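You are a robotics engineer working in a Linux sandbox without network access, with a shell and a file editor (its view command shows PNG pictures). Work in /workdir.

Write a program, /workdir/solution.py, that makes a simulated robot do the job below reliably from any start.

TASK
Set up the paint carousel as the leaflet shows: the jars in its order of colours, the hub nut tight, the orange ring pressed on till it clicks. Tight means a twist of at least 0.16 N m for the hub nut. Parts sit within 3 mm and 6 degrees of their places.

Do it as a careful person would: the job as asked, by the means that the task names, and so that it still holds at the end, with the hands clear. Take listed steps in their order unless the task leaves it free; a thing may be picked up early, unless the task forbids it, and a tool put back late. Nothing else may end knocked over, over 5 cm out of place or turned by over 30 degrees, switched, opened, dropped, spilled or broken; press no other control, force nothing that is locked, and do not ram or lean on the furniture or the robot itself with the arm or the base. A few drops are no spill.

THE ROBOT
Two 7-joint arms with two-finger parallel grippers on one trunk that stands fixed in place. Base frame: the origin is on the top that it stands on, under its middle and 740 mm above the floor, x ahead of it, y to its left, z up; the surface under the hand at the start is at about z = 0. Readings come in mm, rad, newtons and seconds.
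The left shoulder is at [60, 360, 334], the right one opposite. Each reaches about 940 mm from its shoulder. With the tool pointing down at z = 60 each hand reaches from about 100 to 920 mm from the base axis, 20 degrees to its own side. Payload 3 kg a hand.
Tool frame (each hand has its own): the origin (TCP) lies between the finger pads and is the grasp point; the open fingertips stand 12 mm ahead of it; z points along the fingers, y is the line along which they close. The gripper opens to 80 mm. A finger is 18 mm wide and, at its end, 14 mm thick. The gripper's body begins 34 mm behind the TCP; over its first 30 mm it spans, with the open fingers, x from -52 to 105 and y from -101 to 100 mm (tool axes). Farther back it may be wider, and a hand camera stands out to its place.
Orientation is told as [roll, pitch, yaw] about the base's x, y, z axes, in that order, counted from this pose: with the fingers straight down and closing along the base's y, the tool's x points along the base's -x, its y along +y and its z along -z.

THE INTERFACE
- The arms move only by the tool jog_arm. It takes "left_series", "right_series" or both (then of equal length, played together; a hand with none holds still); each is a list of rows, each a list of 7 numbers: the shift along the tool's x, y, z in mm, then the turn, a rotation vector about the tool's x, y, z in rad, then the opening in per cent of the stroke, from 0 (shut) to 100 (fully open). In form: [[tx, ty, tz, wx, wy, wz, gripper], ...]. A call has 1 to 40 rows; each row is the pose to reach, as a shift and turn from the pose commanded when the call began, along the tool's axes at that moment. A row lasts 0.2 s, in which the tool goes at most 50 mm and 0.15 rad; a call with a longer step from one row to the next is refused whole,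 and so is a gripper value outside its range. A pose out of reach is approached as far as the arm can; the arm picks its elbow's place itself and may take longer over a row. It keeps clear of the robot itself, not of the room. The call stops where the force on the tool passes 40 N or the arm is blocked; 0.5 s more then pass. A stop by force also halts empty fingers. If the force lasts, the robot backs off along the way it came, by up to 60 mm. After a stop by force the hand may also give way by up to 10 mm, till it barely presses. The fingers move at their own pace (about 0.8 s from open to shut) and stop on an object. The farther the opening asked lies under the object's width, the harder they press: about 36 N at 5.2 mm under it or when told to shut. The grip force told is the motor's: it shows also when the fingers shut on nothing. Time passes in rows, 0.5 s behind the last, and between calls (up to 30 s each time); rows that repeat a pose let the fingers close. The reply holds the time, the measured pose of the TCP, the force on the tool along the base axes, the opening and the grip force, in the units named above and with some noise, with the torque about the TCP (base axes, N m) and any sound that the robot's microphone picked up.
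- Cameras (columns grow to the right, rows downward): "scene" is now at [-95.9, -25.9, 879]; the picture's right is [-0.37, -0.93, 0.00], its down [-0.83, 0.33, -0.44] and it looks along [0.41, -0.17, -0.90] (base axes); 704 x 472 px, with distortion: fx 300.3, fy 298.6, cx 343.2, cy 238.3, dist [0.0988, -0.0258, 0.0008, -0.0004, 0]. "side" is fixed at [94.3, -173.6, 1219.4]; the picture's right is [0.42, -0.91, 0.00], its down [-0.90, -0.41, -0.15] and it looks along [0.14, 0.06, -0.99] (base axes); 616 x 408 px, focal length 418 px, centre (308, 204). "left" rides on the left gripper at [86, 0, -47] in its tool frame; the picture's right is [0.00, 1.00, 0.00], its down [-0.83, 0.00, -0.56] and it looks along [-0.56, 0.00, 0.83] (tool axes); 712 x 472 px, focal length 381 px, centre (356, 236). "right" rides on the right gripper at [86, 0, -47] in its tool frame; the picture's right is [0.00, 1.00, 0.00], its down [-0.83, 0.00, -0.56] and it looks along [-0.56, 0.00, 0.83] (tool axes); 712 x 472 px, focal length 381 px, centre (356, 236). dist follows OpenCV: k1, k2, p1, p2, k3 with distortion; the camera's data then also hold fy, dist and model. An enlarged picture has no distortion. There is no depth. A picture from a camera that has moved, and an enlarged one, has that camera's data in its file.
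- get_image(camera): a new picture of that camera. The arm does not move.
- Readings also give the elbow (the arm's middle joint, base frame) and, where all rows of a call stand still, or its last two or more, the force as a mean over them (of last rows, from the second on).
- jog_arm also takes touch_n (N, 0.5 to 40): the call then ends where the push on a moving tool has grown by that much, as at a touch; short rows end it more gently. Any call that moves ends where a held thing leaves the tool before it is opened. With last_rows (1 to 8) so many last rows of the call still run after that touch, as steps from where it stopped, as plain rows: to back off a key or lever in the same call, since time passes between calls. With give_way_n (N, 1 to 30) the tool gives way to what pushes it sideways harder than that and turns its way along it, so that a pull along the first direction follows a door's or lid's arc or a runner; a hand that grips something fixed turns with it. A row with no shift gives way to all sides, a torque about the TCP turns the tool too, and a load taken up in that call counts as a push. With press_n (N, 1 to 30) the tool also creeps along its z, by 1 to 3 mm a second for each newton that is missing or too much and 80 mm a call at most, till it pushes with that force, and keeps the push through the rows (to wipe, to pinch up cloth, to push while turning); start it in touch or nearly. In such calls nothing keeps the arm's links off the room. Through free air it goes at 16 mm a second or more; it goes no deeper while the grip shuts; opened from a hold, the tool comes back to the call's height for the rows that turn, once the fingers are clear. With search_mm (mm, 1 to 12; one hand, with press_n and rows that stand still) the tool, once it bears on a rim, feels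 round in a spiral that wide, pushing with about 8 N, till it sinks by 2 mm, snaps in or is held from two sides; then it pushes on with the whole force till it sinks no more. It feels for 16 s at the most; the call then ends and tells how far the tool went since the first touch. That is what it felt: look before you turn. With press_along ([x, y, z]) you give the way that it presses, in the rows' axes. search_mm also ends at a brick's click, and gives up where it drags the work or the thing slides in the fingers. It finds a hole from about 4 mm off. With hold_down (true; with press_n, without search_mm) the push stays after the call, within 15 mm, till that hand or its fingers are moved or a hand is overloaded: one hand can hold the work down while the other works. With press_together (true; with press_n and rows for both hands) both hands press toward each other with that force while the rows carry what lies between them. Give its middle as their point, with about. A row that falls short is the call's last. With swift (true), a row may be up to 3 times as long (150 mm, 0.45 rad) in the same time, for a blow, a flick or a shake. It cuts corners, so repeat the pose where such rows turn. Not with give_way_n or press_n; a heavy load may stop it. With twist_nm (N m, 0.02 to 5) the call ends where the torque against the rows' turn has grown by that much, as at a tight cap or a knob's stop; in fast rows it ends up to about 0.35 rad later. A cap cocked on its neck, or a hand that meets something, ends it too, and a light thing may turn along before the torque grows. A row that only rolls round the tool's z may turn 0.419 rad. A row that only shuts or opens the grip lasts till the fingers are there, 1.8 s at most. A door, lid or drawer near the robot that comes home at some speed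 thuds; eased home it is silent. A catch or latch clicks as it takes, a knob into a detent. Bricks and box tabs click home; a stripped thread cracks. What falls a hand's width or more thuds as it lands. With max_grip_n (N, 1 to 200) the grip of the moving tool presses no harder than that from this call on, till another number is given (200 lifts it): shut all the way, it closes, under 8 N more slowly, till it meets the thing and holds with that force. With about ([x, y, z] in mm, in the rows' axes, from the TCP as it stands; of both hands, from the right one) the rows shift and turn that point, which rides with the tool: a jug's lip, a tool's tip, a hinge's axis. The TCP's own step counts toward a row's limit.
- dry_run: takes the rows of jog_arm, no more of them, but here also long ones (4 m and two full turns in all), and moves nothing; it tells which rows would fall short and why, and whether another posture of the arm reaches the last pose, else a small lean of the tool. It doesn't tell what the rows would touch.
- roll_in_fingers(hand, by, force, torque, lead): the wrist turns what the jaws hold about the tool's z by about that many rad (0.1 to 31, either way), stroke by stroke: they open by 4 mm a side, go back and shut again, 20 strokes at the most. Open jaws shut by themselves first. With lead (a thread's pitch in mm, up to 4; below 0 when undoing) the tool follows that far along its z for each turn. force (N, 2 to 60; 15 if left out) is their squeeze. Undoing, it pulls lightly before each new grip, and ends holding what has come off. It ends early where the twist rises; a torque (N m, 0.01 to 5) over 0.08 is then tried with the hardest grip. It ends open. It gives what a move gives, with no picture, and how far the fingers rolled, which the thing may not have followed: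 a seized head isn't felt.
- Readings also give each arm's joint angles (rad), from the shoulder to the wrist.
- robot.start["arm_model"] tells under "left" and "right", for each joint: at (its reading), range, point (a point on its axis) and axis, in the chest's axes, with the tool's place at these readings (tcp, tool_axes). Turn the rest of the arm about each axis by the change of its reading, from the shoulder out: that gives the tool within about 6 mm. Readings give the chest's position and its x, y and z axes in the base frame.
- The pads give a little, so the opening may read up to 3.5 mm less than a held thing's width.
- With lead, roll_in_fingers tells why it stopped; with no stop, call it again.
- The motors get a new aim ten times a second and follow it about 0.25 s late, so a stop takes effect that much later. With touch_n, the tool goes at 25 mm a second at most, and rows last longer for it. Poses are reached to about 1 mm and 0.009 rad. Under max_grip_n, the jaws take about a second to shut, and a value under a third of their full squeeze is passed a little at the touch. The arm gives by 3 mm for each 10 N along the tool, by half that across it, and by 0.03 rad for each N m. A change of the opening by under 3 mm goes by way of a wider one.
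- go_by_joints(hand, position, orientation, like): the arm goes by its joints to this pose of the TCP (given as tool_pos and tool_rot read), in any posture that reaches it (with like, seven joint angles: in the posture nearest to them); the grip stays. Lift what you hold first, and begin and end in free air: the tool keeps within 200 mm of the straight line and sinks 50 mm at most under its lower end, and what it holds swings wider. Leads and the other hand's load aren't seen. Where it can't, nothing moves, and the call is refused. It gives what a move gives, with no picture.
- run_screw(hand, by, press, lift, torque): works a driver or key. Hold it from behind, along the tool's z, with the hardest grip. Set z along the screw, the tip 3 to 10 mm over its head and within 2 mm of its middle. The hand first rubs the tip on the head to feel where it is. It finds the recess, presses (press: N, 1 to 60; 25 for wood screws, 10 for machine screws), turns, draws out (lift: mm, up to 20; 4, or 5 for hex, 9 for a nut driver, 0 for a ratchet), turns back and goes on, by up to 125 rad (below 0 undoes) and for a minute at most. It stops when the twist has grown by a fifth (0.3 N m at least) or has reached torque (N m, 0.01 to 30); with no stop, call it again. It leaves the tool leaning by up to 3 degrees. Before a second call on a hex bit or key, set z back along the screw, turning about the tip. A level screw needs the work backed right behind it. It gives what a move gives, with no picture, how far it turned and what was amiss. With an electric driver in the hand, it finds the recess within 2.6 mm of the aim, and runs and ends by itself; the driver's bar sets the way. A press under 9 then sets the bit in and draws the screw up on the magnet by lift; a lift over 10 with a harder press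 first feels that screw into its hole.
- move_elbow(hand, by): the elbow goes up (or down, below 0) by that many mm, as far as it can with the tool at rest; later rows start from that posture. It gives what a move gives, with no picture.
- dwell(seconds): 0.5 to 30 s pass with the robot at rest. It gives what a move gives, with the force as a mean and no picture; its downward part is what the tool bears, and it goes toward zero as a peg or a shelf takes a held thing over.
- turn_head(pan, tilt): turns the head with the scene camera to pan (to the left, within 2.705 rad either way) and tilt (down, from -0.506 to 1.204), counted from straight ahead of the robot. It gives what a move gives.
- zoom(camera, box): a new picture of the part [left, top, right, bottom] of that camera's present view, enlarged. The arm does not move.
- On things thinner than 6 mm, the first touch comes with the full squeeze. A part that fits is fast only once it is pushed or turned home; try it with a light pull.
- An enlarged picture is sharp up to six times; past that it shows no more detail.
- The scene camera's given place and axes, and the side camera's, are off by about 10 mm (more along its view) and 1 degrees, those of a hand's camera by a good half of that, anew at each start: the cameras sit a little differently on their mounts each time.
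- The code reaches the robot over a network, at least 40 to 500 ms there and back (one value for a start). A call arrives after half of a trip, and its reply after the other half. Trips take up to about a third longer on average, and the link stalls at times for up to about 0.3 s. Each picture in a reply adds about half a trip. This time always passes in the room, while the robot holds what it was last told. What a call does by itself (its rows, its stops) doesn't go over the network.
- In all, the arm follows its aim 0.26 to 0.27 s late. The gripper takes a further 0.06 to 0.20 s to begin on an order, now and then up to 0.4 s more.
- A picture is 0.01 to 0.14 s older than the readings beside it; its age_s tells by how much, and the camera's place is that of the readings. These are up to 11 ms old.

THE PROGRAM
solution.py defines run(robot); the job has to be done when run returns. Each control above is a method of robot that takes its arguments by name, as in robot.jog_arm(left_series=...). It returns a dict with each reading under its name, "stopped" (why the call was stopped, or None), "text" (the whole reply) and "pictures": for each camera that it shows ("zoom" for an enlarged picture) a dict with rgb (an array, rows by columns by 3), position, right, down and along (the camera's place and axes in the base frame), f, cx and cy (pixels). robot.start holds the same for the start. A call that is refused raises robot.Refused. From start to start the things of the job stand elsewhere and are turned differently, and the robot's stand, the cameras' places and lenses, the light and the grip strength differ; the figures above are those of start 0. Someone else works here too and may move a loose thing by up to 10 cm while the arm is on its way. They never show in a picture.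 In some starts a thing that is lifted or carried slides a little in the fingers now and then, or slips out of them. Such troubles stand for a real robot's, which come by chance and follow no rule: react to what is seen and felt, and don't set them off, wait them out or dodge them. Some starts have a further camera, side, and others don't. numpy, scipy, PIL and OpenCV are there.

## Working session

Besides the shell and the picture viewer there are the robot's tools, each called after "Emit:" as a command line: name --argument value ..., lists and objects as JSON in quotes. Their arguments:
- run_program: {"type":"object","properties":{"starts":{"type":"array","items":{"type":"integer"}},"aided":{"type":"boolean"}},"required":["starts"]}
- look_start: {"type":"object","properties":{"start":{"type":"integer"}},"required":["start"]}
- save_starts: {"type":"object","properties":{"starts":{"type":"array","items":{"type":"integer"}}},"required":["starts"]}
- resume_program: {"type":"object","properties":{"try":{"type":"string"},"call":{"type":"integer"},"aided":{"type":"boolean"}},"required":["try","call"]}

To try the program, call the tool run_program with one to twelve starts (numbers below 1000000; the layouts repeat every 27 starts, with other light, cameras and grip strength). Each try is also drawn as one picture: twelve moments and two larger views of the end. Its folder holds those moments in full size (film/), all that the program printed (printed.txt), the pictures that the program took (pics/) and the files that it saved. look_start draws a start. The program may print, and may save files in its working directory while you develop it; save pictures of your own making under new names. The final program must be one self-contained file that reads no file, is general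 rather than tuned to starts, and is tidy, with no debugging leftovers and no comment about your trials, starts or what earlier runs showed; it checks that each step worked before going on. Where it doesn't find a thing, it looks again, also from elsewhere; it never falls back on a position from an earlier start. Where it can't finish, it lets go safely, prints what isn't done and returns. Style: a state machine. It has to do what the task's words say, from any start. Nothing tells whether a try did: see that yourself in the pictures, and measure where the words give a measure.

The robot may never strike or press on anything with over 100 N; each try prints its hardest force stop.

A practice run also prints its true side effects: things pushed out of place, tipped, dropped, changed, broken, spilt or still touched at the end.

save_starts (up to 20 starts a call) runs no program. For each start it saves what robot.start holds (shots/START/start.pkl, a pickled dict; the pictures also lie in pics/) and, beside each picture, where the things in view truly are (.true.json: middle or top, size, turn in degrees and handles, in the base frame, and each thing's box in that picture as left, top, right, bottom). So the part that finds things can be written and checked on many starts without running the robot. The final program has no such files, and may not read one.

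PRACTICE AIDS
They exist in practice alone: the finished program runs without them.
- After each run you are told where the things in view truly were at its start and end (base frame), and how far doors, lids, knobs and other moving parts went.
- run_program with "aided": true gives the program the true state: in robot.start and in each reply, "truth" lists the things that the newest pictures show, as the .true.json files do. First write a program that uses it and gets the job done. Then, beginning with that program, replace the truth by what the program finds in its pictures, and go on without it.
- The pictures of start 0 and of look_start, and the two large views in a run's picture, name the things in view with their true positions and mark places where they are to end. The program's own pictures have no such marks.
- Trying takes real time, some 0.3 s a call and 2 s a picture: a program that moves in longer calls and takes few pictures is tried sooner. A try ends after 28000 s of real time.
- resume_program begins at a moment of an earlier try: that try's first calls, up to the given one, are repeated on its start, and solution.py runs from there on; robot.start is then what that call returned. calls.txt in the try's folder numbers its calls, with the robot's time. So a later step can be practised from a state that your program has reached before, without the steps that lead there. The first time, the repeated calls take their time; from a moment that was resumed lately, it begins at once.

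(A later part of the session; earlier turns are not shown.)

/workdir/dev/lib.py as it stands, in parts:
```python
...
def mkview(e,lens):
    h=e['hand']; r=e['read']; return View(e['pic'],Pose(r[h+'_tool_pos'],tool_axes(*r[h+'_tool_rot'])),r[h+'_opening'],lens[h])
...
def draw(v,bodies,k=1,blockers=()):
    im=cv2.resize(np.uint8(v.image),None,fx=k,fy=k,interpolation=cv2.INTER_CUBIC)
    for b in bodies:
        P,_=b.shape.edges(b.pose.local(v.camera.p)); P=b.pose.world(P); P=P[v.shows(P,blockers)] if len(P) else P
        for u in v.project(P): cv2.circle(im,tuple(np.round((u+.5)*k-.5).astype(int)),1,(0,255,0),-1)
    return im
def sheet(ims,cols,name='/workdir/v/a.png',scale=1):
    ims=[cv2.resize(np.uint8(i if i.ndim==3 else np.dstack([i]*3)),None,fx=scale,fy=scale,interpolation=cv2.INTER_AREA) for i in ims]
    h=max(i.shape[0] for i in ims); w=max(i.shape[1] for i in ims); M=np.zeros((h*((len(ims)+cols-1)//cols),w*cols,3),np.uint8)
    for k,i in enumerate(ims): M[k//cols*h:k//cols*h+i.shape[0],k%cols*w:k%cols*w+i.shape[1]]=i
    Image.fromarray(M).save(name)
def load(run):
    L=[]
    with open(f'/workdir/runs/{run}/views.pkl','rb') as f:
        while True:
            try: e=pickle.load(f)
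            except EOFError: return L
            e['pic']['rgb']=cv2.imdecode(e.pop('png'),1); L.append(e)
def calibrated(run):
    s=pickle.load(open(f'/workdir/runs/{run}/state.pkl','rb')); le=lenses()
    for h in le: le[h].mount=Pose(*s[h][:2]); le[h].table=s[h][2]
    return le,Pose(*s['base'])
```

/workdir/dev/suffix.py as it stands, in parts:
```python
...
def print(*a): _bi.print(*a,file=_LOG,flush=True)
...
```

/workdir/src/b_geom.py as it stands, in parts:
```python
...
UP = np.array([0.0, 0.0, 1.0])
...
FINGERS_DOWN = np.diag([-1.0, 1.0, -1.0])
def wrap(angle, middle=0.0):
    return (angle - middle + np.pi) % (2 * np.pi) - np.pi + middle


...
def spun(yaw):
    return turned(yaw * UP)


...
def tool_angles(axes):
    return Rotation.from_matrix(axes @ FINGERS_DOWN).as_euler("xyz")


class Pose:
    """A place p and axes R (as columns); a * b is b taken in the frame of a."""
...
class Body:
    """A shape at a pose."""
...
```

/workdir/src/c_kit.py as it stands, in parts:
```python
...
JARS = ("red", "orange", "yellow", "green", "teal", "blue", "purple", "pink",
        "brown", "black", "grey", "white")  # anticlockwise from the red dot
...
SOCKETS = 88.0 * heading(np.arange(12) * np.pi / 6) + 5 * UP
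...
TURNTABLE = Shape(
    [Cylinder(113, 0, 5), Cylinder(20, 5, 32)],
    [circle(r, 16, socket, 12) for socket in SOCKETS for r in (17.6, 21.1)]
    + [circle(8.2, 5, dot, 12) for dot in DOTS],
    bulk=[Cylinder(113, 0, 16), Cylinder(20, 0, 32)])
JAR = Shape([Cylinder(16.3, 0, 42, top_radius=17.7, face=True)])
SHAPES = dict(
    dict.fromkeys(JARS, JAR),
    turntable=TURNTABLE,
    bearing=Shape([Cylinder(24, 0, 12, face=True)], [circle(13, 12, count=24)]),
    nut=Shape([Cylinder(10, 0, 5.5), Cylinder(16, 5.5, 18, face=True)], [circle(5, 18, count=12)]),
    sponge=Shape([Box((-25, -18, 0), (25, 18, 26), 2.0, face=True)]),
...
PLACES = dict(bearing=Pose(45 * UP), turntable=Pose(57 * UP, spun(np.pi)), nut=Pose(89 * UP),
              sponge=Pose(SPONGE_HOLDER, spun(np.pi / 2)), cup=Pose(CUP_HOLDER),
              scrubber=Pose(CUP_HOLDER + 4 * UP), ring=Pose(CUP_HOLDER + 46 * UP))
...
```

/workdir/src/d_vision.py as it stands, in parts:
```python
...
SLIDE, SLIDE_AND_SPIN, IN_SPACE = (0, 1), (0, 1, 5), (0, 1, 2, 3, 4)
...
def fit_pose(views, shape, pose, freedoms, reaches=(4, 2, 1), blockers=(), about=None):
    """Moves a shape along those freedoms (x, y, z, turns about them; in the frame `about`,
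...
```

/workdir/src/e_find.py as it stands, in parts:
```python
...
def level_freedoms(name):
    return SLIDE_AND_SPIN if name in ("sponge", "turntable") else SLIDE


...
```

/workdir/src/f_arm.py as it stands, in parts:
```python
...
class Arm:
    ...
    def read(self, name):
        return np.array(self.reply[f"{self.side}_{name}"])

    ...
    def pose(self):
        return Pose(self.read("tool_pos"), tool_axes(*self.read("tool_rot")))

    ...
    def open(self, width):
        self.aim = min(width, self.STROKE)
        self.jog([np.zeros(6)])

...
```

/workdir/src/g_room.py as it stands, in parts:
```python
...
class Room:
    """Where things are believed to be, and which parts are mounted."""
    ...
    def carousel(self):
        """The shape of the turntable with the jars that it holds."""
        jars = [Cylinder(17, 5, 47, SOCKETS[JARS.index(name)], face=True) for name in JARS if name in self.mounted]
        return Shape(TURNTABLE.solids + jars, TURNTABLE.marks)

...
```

```bash
cd /workdir; tail -32 runs/027_start0/log.txt | cut -c1-260; echo; tail -62 runs/027_start4/log.txt | cut -c1-260
```

```text
    pic 75 left
   parts {'black': [203.0, 152.0], 'cup': [512.0, 6.0], 'scrubber': [419.0, -37.0]}
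    507 804.2 go_ l 0  [464.6, 380.7, 406.3] [-0.002, 0.353, 0.002] F [0.2, 0.0, 0.4] Mz -0.02 o 79.9 q3 0.047
    pic 76 left
    510 808.2 go_ l 0  [244.5, 170.0, 392.4] [0.002, 0.593, 0.003] F [0.2, -0.8, 1.0] Mz -0.03 o 79.9 q3 -0.658
    pic 77 left
    512 813.5 go_ l 0  [300.7, 780.3, 410.0] [0.0, 0.0, 1.049] F [0.2, 0.5, -0.8] Mz -0.02 o 79.9 q3 -0.031
    514 819.4 go_ r 0  [244.9, -170.1, 393.0] [-0.004, 0.601, -0.007] F [0.5, 0.1, -0.5] Mz -0.02 o 47.8 q3 -0.663
    515 820.7 jog r 1  [244.9, -170.1, 393.0] [-0.003, 0.601, -0.005] F [-0.7, -0.6, -0.5] Mz 0.01 o 80.0 q3 -0.663
    pic 78 right
    518 824.0 go_ r 0  [464.9, -249.6, 405.9] [0.002, 0.351, 0.001] F [-0.1, -0.2, 0.8] Mz 0.0 o 80.0 q3 -0.134
    pic 79 right
   parts {'black': [203.0, 152.0], 'grey': [387.0, 245.0], 'white': [581.0, 339.0], 'sponge': [580.0, -640.0], 'cup': [512.0, 5.0], 'scrubber': [419.0, -38.0], 'ring': [471.0, 226.0]}
    520 837.4 go_ r 0  [300.5, -780.3, 410.3] [0.002, 0.0, -1.054] F [1.0, -1.1, 0.1] Mz 0.0 o 80.0 q3 -0.035
    522 839.3 go_ l 0  [358.0, 635.0, 332.6] [0.005, 0.603, 0.902] F [-0.7, 0.4, -0.6] Mz -0.02 o 79.9 q3 0.082
    pic 80 left
   parts {'ring': [472.0, 227.0]}
    525 844.6 go_ l 0  [483.7, 146.6, 337.7] [0.0, 0.501, -1.499] F [-0.4, -0.1, -0.6] Mz -0.01 o 79.9 q3 0.454
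    pic 81 left
   parts {'black': [202.0, 152.0], 'grey': [386.0, 244.0], 'white': [581.0, 339.0], 'cup': [512.0, 5.0], 'scrubber': [419.0, -38.0], 'ring': [471.0, 226.0]}
    527 850.0 go_ l 0  [300.3, 779.8, 410.3] [0.0, 0.0, 1.054] F [-0.5, -0.3, 0.2] Mz 0.01 o 79.9 q3 -0.056
    529 853.3 go_ r 0  [483.4, -146.9, 337.2] [0.0, 0.503, 1.499] F [-0.3, -0.1, 0.7] Mz -0.01 o 80.0 q3 0.466
    pic 82 right
   parts {'cup': [513.0, 6.0], 'scrubber': [420.0, -36.0]}
    532 857.5 go_ r 0  [357.4, -635.3, 332.5] [0.003, 0.606, -0.902] F [-0.4, 0.3, -0.7] Mz -0.02 o 80.0 q3 -0.25
    pic 83 right
   parts {}
brown: it is not to be seen anywhere
FINISH brown real 731
    534 860.4 go_ r 0  [300.6, -779.8, 409.9] [0.002, 0.004, -1.052] F [-0.4, 0.0, 0.8] Mz -0.02 o 80.0 q3 -0.038
Not done: brown, black, grey, white, sponge, cup, scrubber, ring
END calls 534 dry 140 real 733

    298 473.5 jog l 5 {'touch_n': 4} [75.9, 201.0, 53.7] [0.0, 0.854, -1.049] F [-0.1, 0.5, 0.6] Mz 0.01 o 60.3 q3 -0.223
    299 475.2 jog l 5 {'touch_n': 4} [69.3, 213.7, 42.5] [-0.005, 0.846, -1.052] F [-0.1, -0.4, -0.4] Mz -0.01 o 60.3 q3 -0.201
    300 477.5 jog l 8 {'touch_n': 4} [65.1, 221.2, 34.2] [0.003, 0.848, -1.041] F [-0.1, -0.3, 0.3] Mz -0.03 o 60.3 q3 -0.223
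    301 479.6 jog l 2 {'max_grip_n': 20} [65.1, 221.2, 34.3] [0.005, 0.848, -1.041] F [0.6, -0.2, 0.4] Mz -0.03 o 34.5 q3 -0.223
    pic 35 left
   held [-25.49   0.    22.96] seen [-25.74   0.    25.38] [-0.    0.02  0.  ] (np.float64(0.7714285714285715), 35)
CARRY yellow real 429
    303 481.7 jog l 5  [88.6, 181.9, 75.2] [0.003, 0.848, -1.041] F [-0.9, 0.0, -0.8] Mz 0.01 o 34.5 q3 -0.286
    304 490.2 jog l 39  [412.1, 63.7, 228.4] [-0.007, 0.85, -2.97] F [-0.4, 0.4, -0.4] Mz -0.01 o 34.5 q3 -0.489
    305 494.1 jog l 16  [400.5, -200.0, 96.5] [0.007, 0.848, 2.627] F [-0.2, 0.2, -0.6] Mz 0.02 o 34.5 q3 -0.368
ALIGN yellow real 438
    pic 36 left
   slid [ 0.36  0.   -1.07] [ 0.   -0.01 -0.  ] (np.float64(0.6571428571428571), 35)
SET_DOWN yellow real 440
    307 496.8 jog l 5 {'touch_n': 4} [398.6, -200.6, 62.7] [0.007, 0.848, 2.618] F [0.5, 0.4, -0.1] Mz 0.0 o 34.5 q3 -0.325
    308 498.5 jog l 5 {'touch_n': 4} [400.0, -199.5, 46.4] [0.007, 0.848, 2.628] F [-0.3, 0.8, -0.6] Mz -0.04 o 34.5 q3 -0.309
    309 501.1 jog l 8 {'touch_n': 4} [400.1, -199.5, 34.2] [0.009, 0.848, 2.628] F [-0.4, 0.1, 0.3] Mz 0.01 o 34.5 q3 -0.293 stopped in row 8 (left hand): the force on the tool changed by as much as was asked; the commanded pose now lies on the row's line
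RELEASE yellow real 444
    310 502.1 jog l 1  [400.1, -199.5, 34.1] [0.009, 0.848, 2.628] F [0.3, -0.8, 0.4] Mz 0.0 o 47.7 q3 -0.293
    311 504.0 jog l 6  [400.4, -199.7, 96.7] [0.009, 0.848, 2.628] F [0.8, 0.0, 0.1] Mz 0.02 o 47.7 q3 -0.34
VERIFY yellow real 445
    pic 37 left
   recognise yellow [ 400.66 -199.66    0.  ] [0.66 0.34 0.  ] 0.000 q 0.75 n 48 [-0.2   0.09 -0.99] 1.7231287
CHOOSE yellow real 446
PLAN yellow real 446
   offers 0.0  [('left', 24, np.float64(3.8)), ('right', 24, np.float64(3.7))]
    317 508.1 jog l 5  [400.0, -198.6, 185.8] [0.009, 0.848, 2.63] F [0.5, 0.1, -0.7] Mz 0.03 o 47.7 q3 -0.421
    318 511.3 go_ l 0  [400.2, -199.6, 185.0] [-0.002, -0.002, -1.045] F [0.3, -0.9, 0.0] Mz 0.04 o 47.7 q3 -0.007
APPROACH yellow real 452
    321 513.1 jog l 4  [400.8, -199.5, 95.8] [0.0, -0.002, -1.047] F [0.2, -0.2, 0.6] Mz -0.01 o 59.9 q3 0.003
    pic 38 left
   recognise yellow [ 399.72 -198.58    0.  ] [-0.94  1.07  0.  ] 0.000 q 0.69 n 83 [ 0.01  0.08 -1.21] 1.5676352
GRASP yellow real 453
    323 515.7 jog l 5 {'touch_n': 4} [399.7, -198.8, 64.6] [0.004, 0.007, -1.047] F [0.6, 0.3, 0.0] Mz -0.03 o 59.9 q3 0.002
    324 517.4 jog l 5 {'touch_n': 4} [399.9, -198.3, 46.5] [0.0, -0.002, -1.047] F [-0.4, 0.5, 0.2] Mz 0.01 o 59.9 q3 0.007
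    325 519.7 jog l 8 {'touch_n': 4} [400.1, -198.8, 34.4] [0.0, -0.002, -1.047] F [0.3, 0.6, 0.1] Mz 0.02 o 59.9 q3 0.007
    326 521.8 jog l 2 {'max_grip_n': 20} [400.1, -198.8, 34.4] [0.0, -0.002, -1.047] F [0.0, 0.6, -0.7] Mz 0.0 o 34.8 q3 0.007
    pic 39 left
   held [ 0.45  0.   34.4 ] seen [-1.98  0.   35.17] [-0.    0.01  0.  ] (np.float64(0.5294117647058824), 68)
CARRY yellow real 458
    328 523.9 jog l 5  [400.7, -200.2, 95.9] [0.0, -0.002, -1.047] F [0.0, 0.4, -0.1] Mz -0.03 o 34.8 q3 0.014
    329 527.2 jog l 13  [328.2, 15.0, 158.4] [-0.003, 0.002, -0.78] F [-1.4, 0.1, -0.9] Mz 0.0 o 34.8 q3 -0.01
ALIGN yellow real 462
    pic 40 left
   slid [ 2.04  0.   -3.79] [ 0.   -0.05  0.  ] (np.float64(0.7538461538461538), 65)
   carousel 0.81 deg q 0.62 n 373
SEAT yellow real 463
    331 530.0 jog l 5 {'touch_n': 4} [330.0, 10.1, 121.7] [0.002, 0.047, -0.766] F [0.1, -0.2, -0.1] Mz 0.0 o 34.8 q3 -0.003
    332 531.7 jog l 5 {'touch_n': 4} [329.5, 11.2, 106.0] [0.002, 0.059, -0.775] F [-0.3, 0.5, -0.7] Mz 0.02 o 34.8 q3 0.0
    333 533.9 jog l 8 {'touch_n': 4} [330.9, 10.3, 95.8] [-0.003, 0.052, -0.775] F [-0.4, 0.6, 0.8] Mz -0.03 o 34.8 q3 0.003 stopped in row 8 (left hand): the force on the tool changed by as much as was asked; the commanded pose now lies on the row's line
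    334 536.2 jog l 8 {'press_n': 8, 'press_along': [-0.0519765685014963, 0.0029959404199542804, 0.9986438107092086]} [331.1, 9.9, 94.9] [0.0, 0.047, -0.773] F [0.5, 3.6, 7.8] Mz 0.0 o 34.8 q3 0.002
    335 544.8 jog l 8 {'press_n': 10, 'search_mm': 5, 'press_along': [-0.04698269807777454, 0.0, 0.9988957033050712]} [334.4, 8.6, 96.0] [-0.021, 0.054, -0.763] F [-0.1, 0.8, 2.2] Mz -0.02 o 34.8 q3 0.023 stopped in row 8 (left hand): it sank and bears again, 
   seat [ 4.31 -2.    3.43]
  TROUBLE it does not go into its place
yellow: it does not go into its place
RECOVER yellow real 481
recovery with a part in the hand is not written yet
FINISH yellow real 481
    337 546.7 jog l 5  [334.9, 9.2, 183.8] [-0.023, 0.054, -0.763] F [1.0, -0.2, -0.4] Mz -0.01 o 34.8 q3 0.031
    338 550.9 go_ l 0  [300.2, 780.2, 409.7] [0.002, 0.004, 1.049] F [0.0, 1.0, 0.0] Mz 0.0 o 34.8 q3 -0.042
Not done: yellow, green, teal, blue, purple, pink, brown, black, grey, white, sponge, cup, scrubber, ring
END calls 338 dry 112 real 486
```

```bash
cd /workdir; cat > /tmp/t10.py <<'E'
exec(open('/workdir/dev/lib.py').read())
run=sys.argv[1]; L=load(run); le,base=calibrated(run)
print(' '.join('%d:%s/%s'%(i,e['tag'][:3],(e['name'] or '')[:3]) for i,e in enumerate(L)))
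ims=[]
for i in map(int,sys.argv[2:]):
    e=L[i]; v=mkview(e,le); im=e['pic']['rgb'].copy(); cv2.putText(im,'%d %s %s'%(i,e['tag'],e['name']),(5,20),0,.6,(255,0,0),2); ims.append(im)
sheet(ims,3,scale=.8)
E
python3 /tmp/t10.py 027_start0 47 48 49 59 60 61
```

```text
0:sur/ 1:sur/ 2:sur/ 3:sur/ 4:cal/ 5:cal/ 6:cal/ 7:cal/ 8:cal/ 9:cal/ 10:app/bea 11:gra/bea 12:ali/bea 13:ver/bea 14:app/pur 15:gra/pur 16:ali/pur 17:ver/pur 18:app/whi 19:gra/whi 20:ali/whi 21:ver/whi 22:app/spo 23:gra/spo 24:ali/spo 25:ver/spo 26:app/tur 27:gra/tur 28:ali/tur 29:ver/tur 30:app/nut 31:gra/nut 32:ali/nut 33:ver/nut 34:app/red 35:gra/red 36:ali/red 37:ver/red 38:app/red 39:gra/red 40:ali/red 41:ver/red 42:app/ora 43:gra/ora 44:ali/ora 45:ver/ora 46:app/yel 47:gra/yel 48:ali/yel 49:ver/yel 50:app/gre 51:gra/gre 52:ali/gre 53:ver/gre 54:app/tea 55:gra/tea 56:ali/tea 57:ver/tea 58:app/blu 59:gra/blu 60:ali/blu 61:ver/blu 62:app/pur 63:gra/pur 64:ali/pur 65:ver/pur 66:app/pin 67:gra/pin 68:ali/pin 69:ver/pin 70:app/bro 71:gra/bro 72:ali/bro 73:ver/bro 74:sea/bro 75:sea/bro 76:sea/bro 77:sea/bro 78:sea/bro 79:sea/bro 80:sea/bro 81:sea/bro 82:sea/bro 83:sea/bro
```

View /workdir/v/a.png

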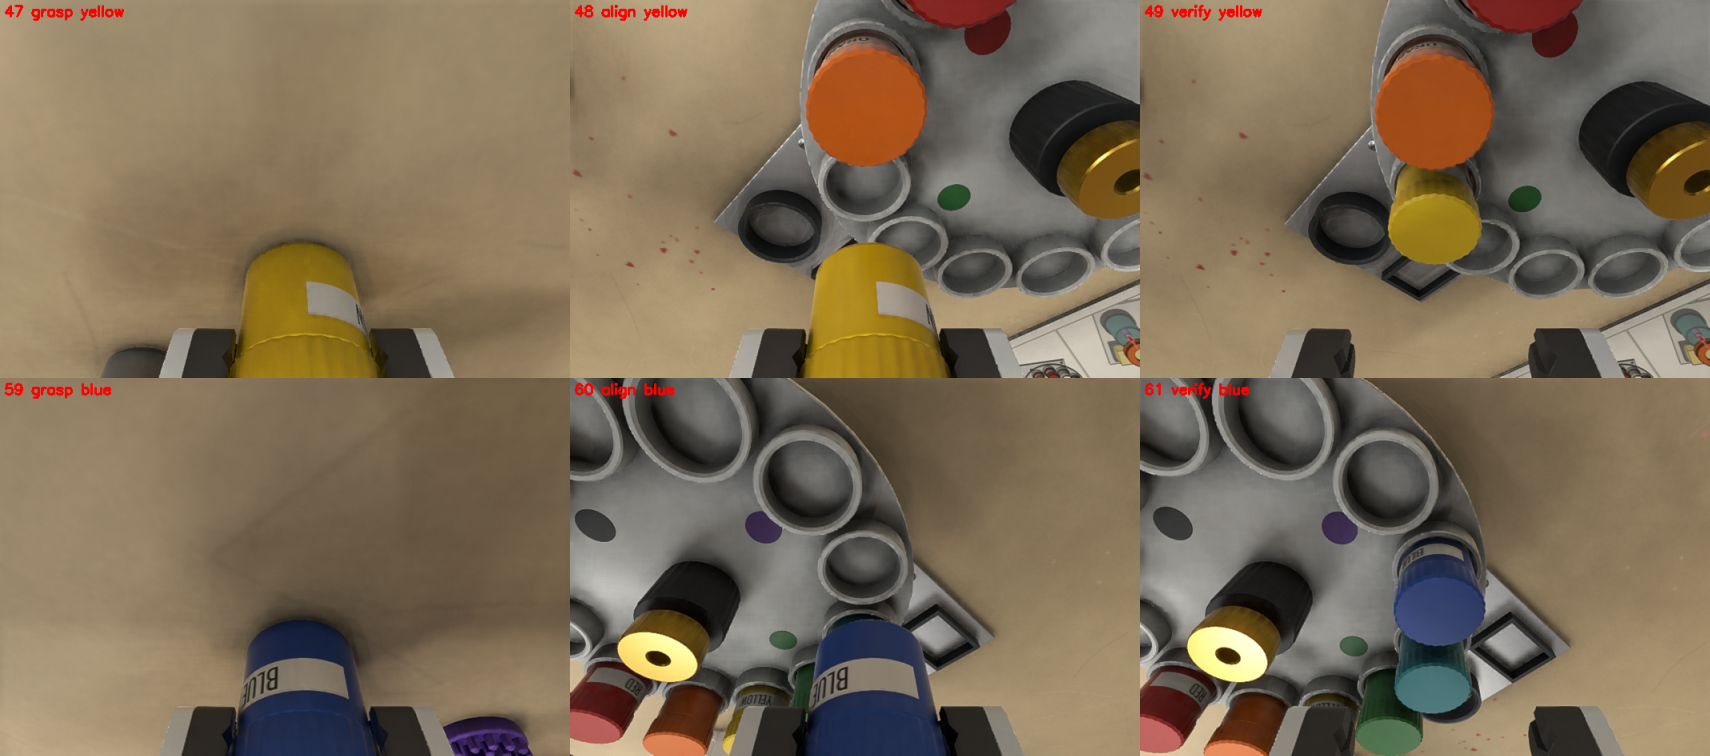

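```bash
cd /workdir; cat >> dev/lib.py <<'E'
TN={'thrust bearing':'bearing','rinse cup':'cup','brush scrubber':'scrubber','hub nut':'nut','blotting block':'sponge','splash ring':'ring'}
def truths(e):
    return {TN.get(t['name'],t['name'].split()[0]):t for t in e['truth'] or []}
def tpose(t,n):
    yaw=np.radians(t['yaw'])-(np.pi/2 if n=='turntable' else 0)
    return Pose(np.array(t['centre'])-SHAPES[n].height/2*UP,spun(yaw))
E
cat > /tmp/t11.py <<'E'
exec(open('/workdir/dev/lib.py').read())
for run in sys.argv[1:]:
  L=load(run); le,base=calibrated(run)
  print(L[14]['truth'][0])
  for i,e in enumerate(L):
    T=truths(e); n=e['name']
    if e['tag'] in('approach','verify') and n in T:
        v=mkview(e,le); tp=tpose(T[n],n); bl=[Body(SHAPES[k],tpose(t,k)) for k,t in T.items() if k!=n and k in SHAPES]
        f=fit_pose([v],SHAPES[n],tp,level_freedoms(n),(3,2,1.5,1),bl)
        print(i,e['hand'][0],e['tag'][:3],n,tp.p,'err tool',(f.pose.p-tp.p)@v.tool.R,'q %.2f'%f.quality,'yaw %.2f'%tool_angles(v.tool.R)[2],'cam',np.array(e['pic']['position'])-v.nominal.p)
E
python3 /tmp/t11.py 027_start0 027_start4
```

```text
{'name': 'thrust bearing', 'centre': [320.0, -160.0, 51.0], 'size': [48.0, 48.0, 12.0], 'yaw': 66.0, 'tilt': 0, 'foot_top_z': [45.0, 57.0]}
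10 l app bearing [  94. -160.    0.] err tool [0.3  0.16 0.  ] q 0.60 yaw -2.36 cam [ 1.02 -0.55  0.6 ]
13 l ver bearing [ 320. -160.   45.] err tool [ 0.57 -0.62  0.  ] q 0.65 yaw -1.83 cam [ 1.25 -0.83  0.14]
14 l app purple [325. -32.   0.] err tool [ 0.95 -0.65 -0.  ] q 0.68 yaw -2.09 cam [ 0.95 -0.57  0.5 ]
17 l ver purple [400. 158.   0.] err tool [ 0.91 -0.45 -0.04] q 0.73 yaw -1.57 cam [ 0.9  -0.48  0.23]
18 l app white [ 216. -163.    0.] err tool [ 0.75 -0.17  0.01] q 0.77 yaw 0.00 cam [ 1.07 -0.35  0.23]
21 l ver white [581. 339.   0.] err tool [ 1.47  0.4  -0.  ] q 0.75 yaw -0.52 cam [ 1.45 -0.89  0.7 ]
26 r app turntable [ 321. -549.    0.] err tool [-0.09 -0.38 -0.  ] q 0.70 yaw -0.40 cam [ 0.32 -0.29  0.13]
29 r ver turntable [ 320. -160.   57.] err tool [-0.49  0.22  0.  ] q 0.70 yaw 2.35 cam [-0.08 -0.23  0.47]
34 r app red [86. 46.  0.] err tool [0.57 0.65 0.18] q 0.81 yaw 0.00 cam [ 0.23 -1.09  0.85]
37 r ver red [ 481. -360.    0.] err tool [0.78 0.31 0.24] q 0.78 yaw -0.01 cam [ 0.48 -0.57 -0.21]
38 r app red [ 481. -360.    0.] err tool [0.66 0.1  0.  ] q 0.66 yaw 1.05 cam [ 0.09 -0.47  0.1 ]
41 r ver red [ 232. -158.   62.] err tool [0.89 0.49 0.02] q 0.63 yaw 2.08 cam [0.13 0.02 0.03]
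42 l app orange [241.  78.   0.] err tool [ 1.27 -0.31  0.  ] q 0.67 yaw -1.57 cam [ 0.93 -0.8   0.3 ]
45 l ver orange [ 244. -203.   62.] err tool [ 1.08 -1.07 -0.08] q 0.76 yaw -1.32 cam [ 1.33 -0.58  0.35]
46 l app yellow [392. 331.   0.] err tool [ 1.25 -0.43  0.  ] q 0.67 yaw -0.78 cam [ 1.03 -0.45  0.33]
49 l ver yellow [ 275. -237.   61.] err tool [0.83 0.57 0.  ] q 0.75 yaw -0.82 cam [ 0.72 -1.02  0.23]
50 l app green [301. 149.   0.] err tool [ 0.58 -0.24  0.  ] q 0.70 yaw -1.57 cam [ 0.88 -0.71  0.23]
53 l ver green [ 320. -249.   61.] err tool [ 0.51 -0.43  0.03] q 0.60 yaw 2.87 cam [ 0.85 -0.44  0.09]
54 l app teal [438.  85.   0.] err tool [1.2 0.1 0. ] q 0.63 yaw -1.57 cam [ 0.75 -0.5   0.3 ]
57 l ver teal [ 362. -237.   62.] err tool [ 0.99 -0.16  0.05] q 0.71 yaw -2.88 cam [ 0.62 -0.6  -0.09]
58 l app blue [361.  38.   0.] err tool [0.71 0.08 0.  ] q 0.65 yaw -1.83 cam [ 1.26 -0.76  0.43]
61 l ver blue [ 394. -208.   62.] err tool [ 0.72 -0.76  0.05] q 0.71 yaw -2.36 cam [ 1.05 -0.54  0.29]
62 l app purple [400. 158.   0.] err tool [ 0.55 -0.73  0.  ] q 0.63 yaw -1.31 cam [ 1.22 -0.26  0.3 ]
65 l ver purple [ 408. -162.   62.] err tool [-0.   -0.31 -0.  ] q 0.70 yaw -1.85 cam [ 1.07 -0.61  0.16]
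66 l app pink [482. -85.   0.] err tool [ 1.07 -0.27  0.  ] q 0.73 yaw -2.09 cam [ 0.7  -0.74  0.2 ]
69 l ver pink [ 398. -120.   62.] err tool [0.81 0.27 0.  ] q 0.72 yaw -1.36 cam [ 0.98 -0.52  0.26]
70 l app brown [170.  20.   0.] err tool [-0.22 -0.16  0.  ] q 0.54 yaw -0.52 cam [ 1.31 -0.4   0.23]
73 l ver brown [366. -85.  62.] err tool [ 0.69 -0.54  0.06] q 0.76 yaw -0.82 cam [ 1.11 -0.67  0.11]
{'name': 'thrust bearing', 'centre': [370.0, 90.0, 51.0], 'size': [48.0, 48.0, 12.0], 'yaw': 31.0, 'tilt': 0, 'foot_top_z': [45.0, 57.0]}
10 l app bearing [ 168. -116.    0.] err tool [ 0.49 -0.17  0.  ] q 0.63 yaw -2.10 cam [-1.22  1.26  0.33]
13 l ver bearing [370.  90.  45.] err tool [ 1.5  -0.05  0.  ] q 0.61 yaw -1.57 cam [-1.12  0.9   0.23]
14 r app orange [228. 114.   0.] err tool [ 0.68  0.18 -0.  ] q 0.53 yaw 2.35 cam [-0.08  0.64 -0.24]
17 r ver orange [ 580. -401.    0.] err tool [ 1.38  0.81 -0.07] q 0.65 yaw 0.79 cam [0.34 0.79 0.03]
18 r app turntable [ 381. -368.    0.] err tool [-0.67 -0.43  0.  ] q 0.59 yaw 1.46 cam [-0.08  0.58 -0.2 ]
21 r ver turntable [370.  90.  57.] err tool [-0.35  0.17  0.  ] q 0.60 yaw 1.31 cam [-0.04  0.57 -0.2 ]
26 r app red [517. 146.   0.] err tool [-0.17 -0.28  0.  ] q 0.58 yaw 3.14 cam [0.31 0.84 0.47]
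29 r ver red [283.  89.  62.] err tool [-0.15 -0.15 -0.  ] q 0.48 yaw 2.37 cam [-0.03  0.54 -0.16]
30 r app orange [ 580. -401.    0.] err tool [ 1.2  0.7 -0. ] q 0.67 yaw 0.79 cam [ 0.35  0.61 -0.09]
33 r ver orange [295.  45.  62.] err tool [0.41 0.58 0.01] q 0.52 yaw 1.82 cam [0.14 0.87 0.07]
34 l app yellow [ 65. 222.   0.] err tool [-0.22 -0.44 -0.25] q 0.72 yaw -1.05 cam [-1.45  1.02 -0.14]
37 l ver yellow [ 401. -200.    0.] err tool [-0.35 -0.07 -0.4 ] q 0.73 yaw 2.63 cam [-1.76  1.46 -0.28]
38 l app yellow [ 401. -200.    0.] err tool [ 1.88 -0.4  -0.  ] q 0.73 yaw -1.05 cam [-1.14  1.45  0.47]
```

```bash
cd /workdir; cat > /tmp/t12.py <<'E'
exec(open('/workdir/dev/lib.py').read())
run=sys.argv[1]; L=load(run); le,base=calibrated(run); room=Room(); room.base=base; ims=[]
for i,e in enumerate(L):
    T=truths(e); n=e['name']
    if n in JARS and e['tag'] in('align','verify') and 'turntable' in T and T['turntable']['centre'][2]>50 and i>38:
        room.mounted=set(JARS[:JARS.index(n)+(e['tag']=='verify')]); v=mkview(e,le); tp=tpose(T['turntable'],'turntable')
        bl=[Body(JAR,v.tool*Pose([0,0,34],FINGERS_DOWN))] if e['tag']=='align' else []
        o=[]
        for sh in (room.carousel(),TURNTABLE):
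          b2=bl+([Body(JAR,tp*Pose(SOCKETS[JARS.index(k)])) for k in room.mounted] if sh is TURNTABLE else [])
          for fr in ((5,),SLIDE_AND_SPIN):
            f=fit_pose([v],sh,base*PLACES['turntable'],fr,(8,5,3,2,1.5),b2); o.append('%.1f %s q%.2f'%(np.degrees(wrap(f.pose.yaw-np.pi)),(f.pose.p-base.p)[:2].round(1) if len(fr)>1 else '',f.quality))
        print(i,e['tag'][:3],n,'true %.0f'%np.degrees(wrap(tp.yaw-np.pi)),' | '.join(o))
        if i in map(int,sys.argv[2:]): ims.append(draw(v,[Body(room.carousel(),f.pose)],2,bl))
sheet(ims,1)
E
python3 /tmp/t12.py 027_start0 72
```

```text
40 ali red true -1 -0.7  q0.71 | -0.6 [-0.1  0.3] q0.74 | -0.7  q0.71 | -0.6 [-0.1  0.3] q0.74
41 ver red true -1 -1.1  q0.66 | -1.0 [-0.3  0.3] q0.72 | -1.0  q0.68 | -0.9 [-0.2  0.2] q0.75
44 ali orange true -1 -1.4  q0.67 | -1.1 [-0.2  0.4] q0.71 | -1.2  q0.76 | -1.0 [-0.2  0.3] q0.76
45 ver orange true -1 -0.8  q0.65 | -0.7 [-0.2  0.2] q0.66 | -0.7  q0.70 | -0.7 [-0.3  0.2] q0.69
48 ali yellow true -1 -0.6  q0.68 | -0.5 [0.1 0.3] q0.67 | -0.5  q0.65 | -0.6 [0.2 0.3] q0.75
49 ver yellow true 0 -0.4  q0.49 | -0.1 [-0.1  0.6] q0.56 | 0.4  q0.46 | 0.1 [0.4 0.6] q0.60
52 ali green true 0 -0.1  q0.42 | 0.2 [-0.5  1.1] q0.61 | 0.0  q0.44 | 0.2 [-0.5  1. ] q0.66
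53 ver green true 0 0.5  q0.49 | 0.5 [-0.3  0.4] q0.49 | 0.2  q0.45 | 0.2 [-0.4  0.9] q0.64
56 ali teal true 0 -0.2  q0.39 | 0.2 [-0.8  0.9] q0.57 | 0.1  q0.42 | 0.2 [-0.8  0.9] q0.67
57 ver teal true -1 -0.7  q0.43 | -0.9 [-0.3  0.6] q0.50 | -0.7  q0.45 | -0.9 [-0.4  0.7] q0.58
60 ali blue true -1 -1.0  q0.46 | -0.9 [-0.4  0. ] q0.48 | -1.0  q0.56 | -1.0 [-0.4  0.1] q0.64
61 ver blue true -2 -2.5  q0.48 | -2.4 [-0.8  0.1] q0.56 | -2.3  q0.53 | -2.2 [-0.8  0. ] q0.65
64 ali purple true -2 -2.4  q0.41 | -2.3 [-0.6 -0.3] q0.47 | -2.6  q0.54 | -2.4 [-0.8 -0.3] q0.65
65 ver purple true -2 -1.8  q0.51 | -1.9 [-0.5  0.2] q0.59 | -1.7  q0.66 | -1.9 [-0.5  0.2] q0.72
68 ali pink true -2 -2.0  q0.53 | -2.0 [-0.1 -0.1] q0.54 | -2.1  q0.69 | -2.0 [-0.2 -0.2] q0.74
69 ver pink true -3 -2.6  q0.58 | -2.7 [-0.   0.1] q0.57 | -2.6  q0.72 | -2.7 [-0.1  0.1] q0.72
72 ali brown true -3 -2.7  q0.55 | -2.7 [-0.2 -0.1] q0.57 | -2.6  q0.76 | -2.7 [-0.2 -0.1] q0.79
73 ver brown true -2 -1.6  q0.51 | -1.7 [-0.3 -0.2] q0.57 | -1.6  q0.74 | -1.8 [-0.3 -0.2] q0.80
```

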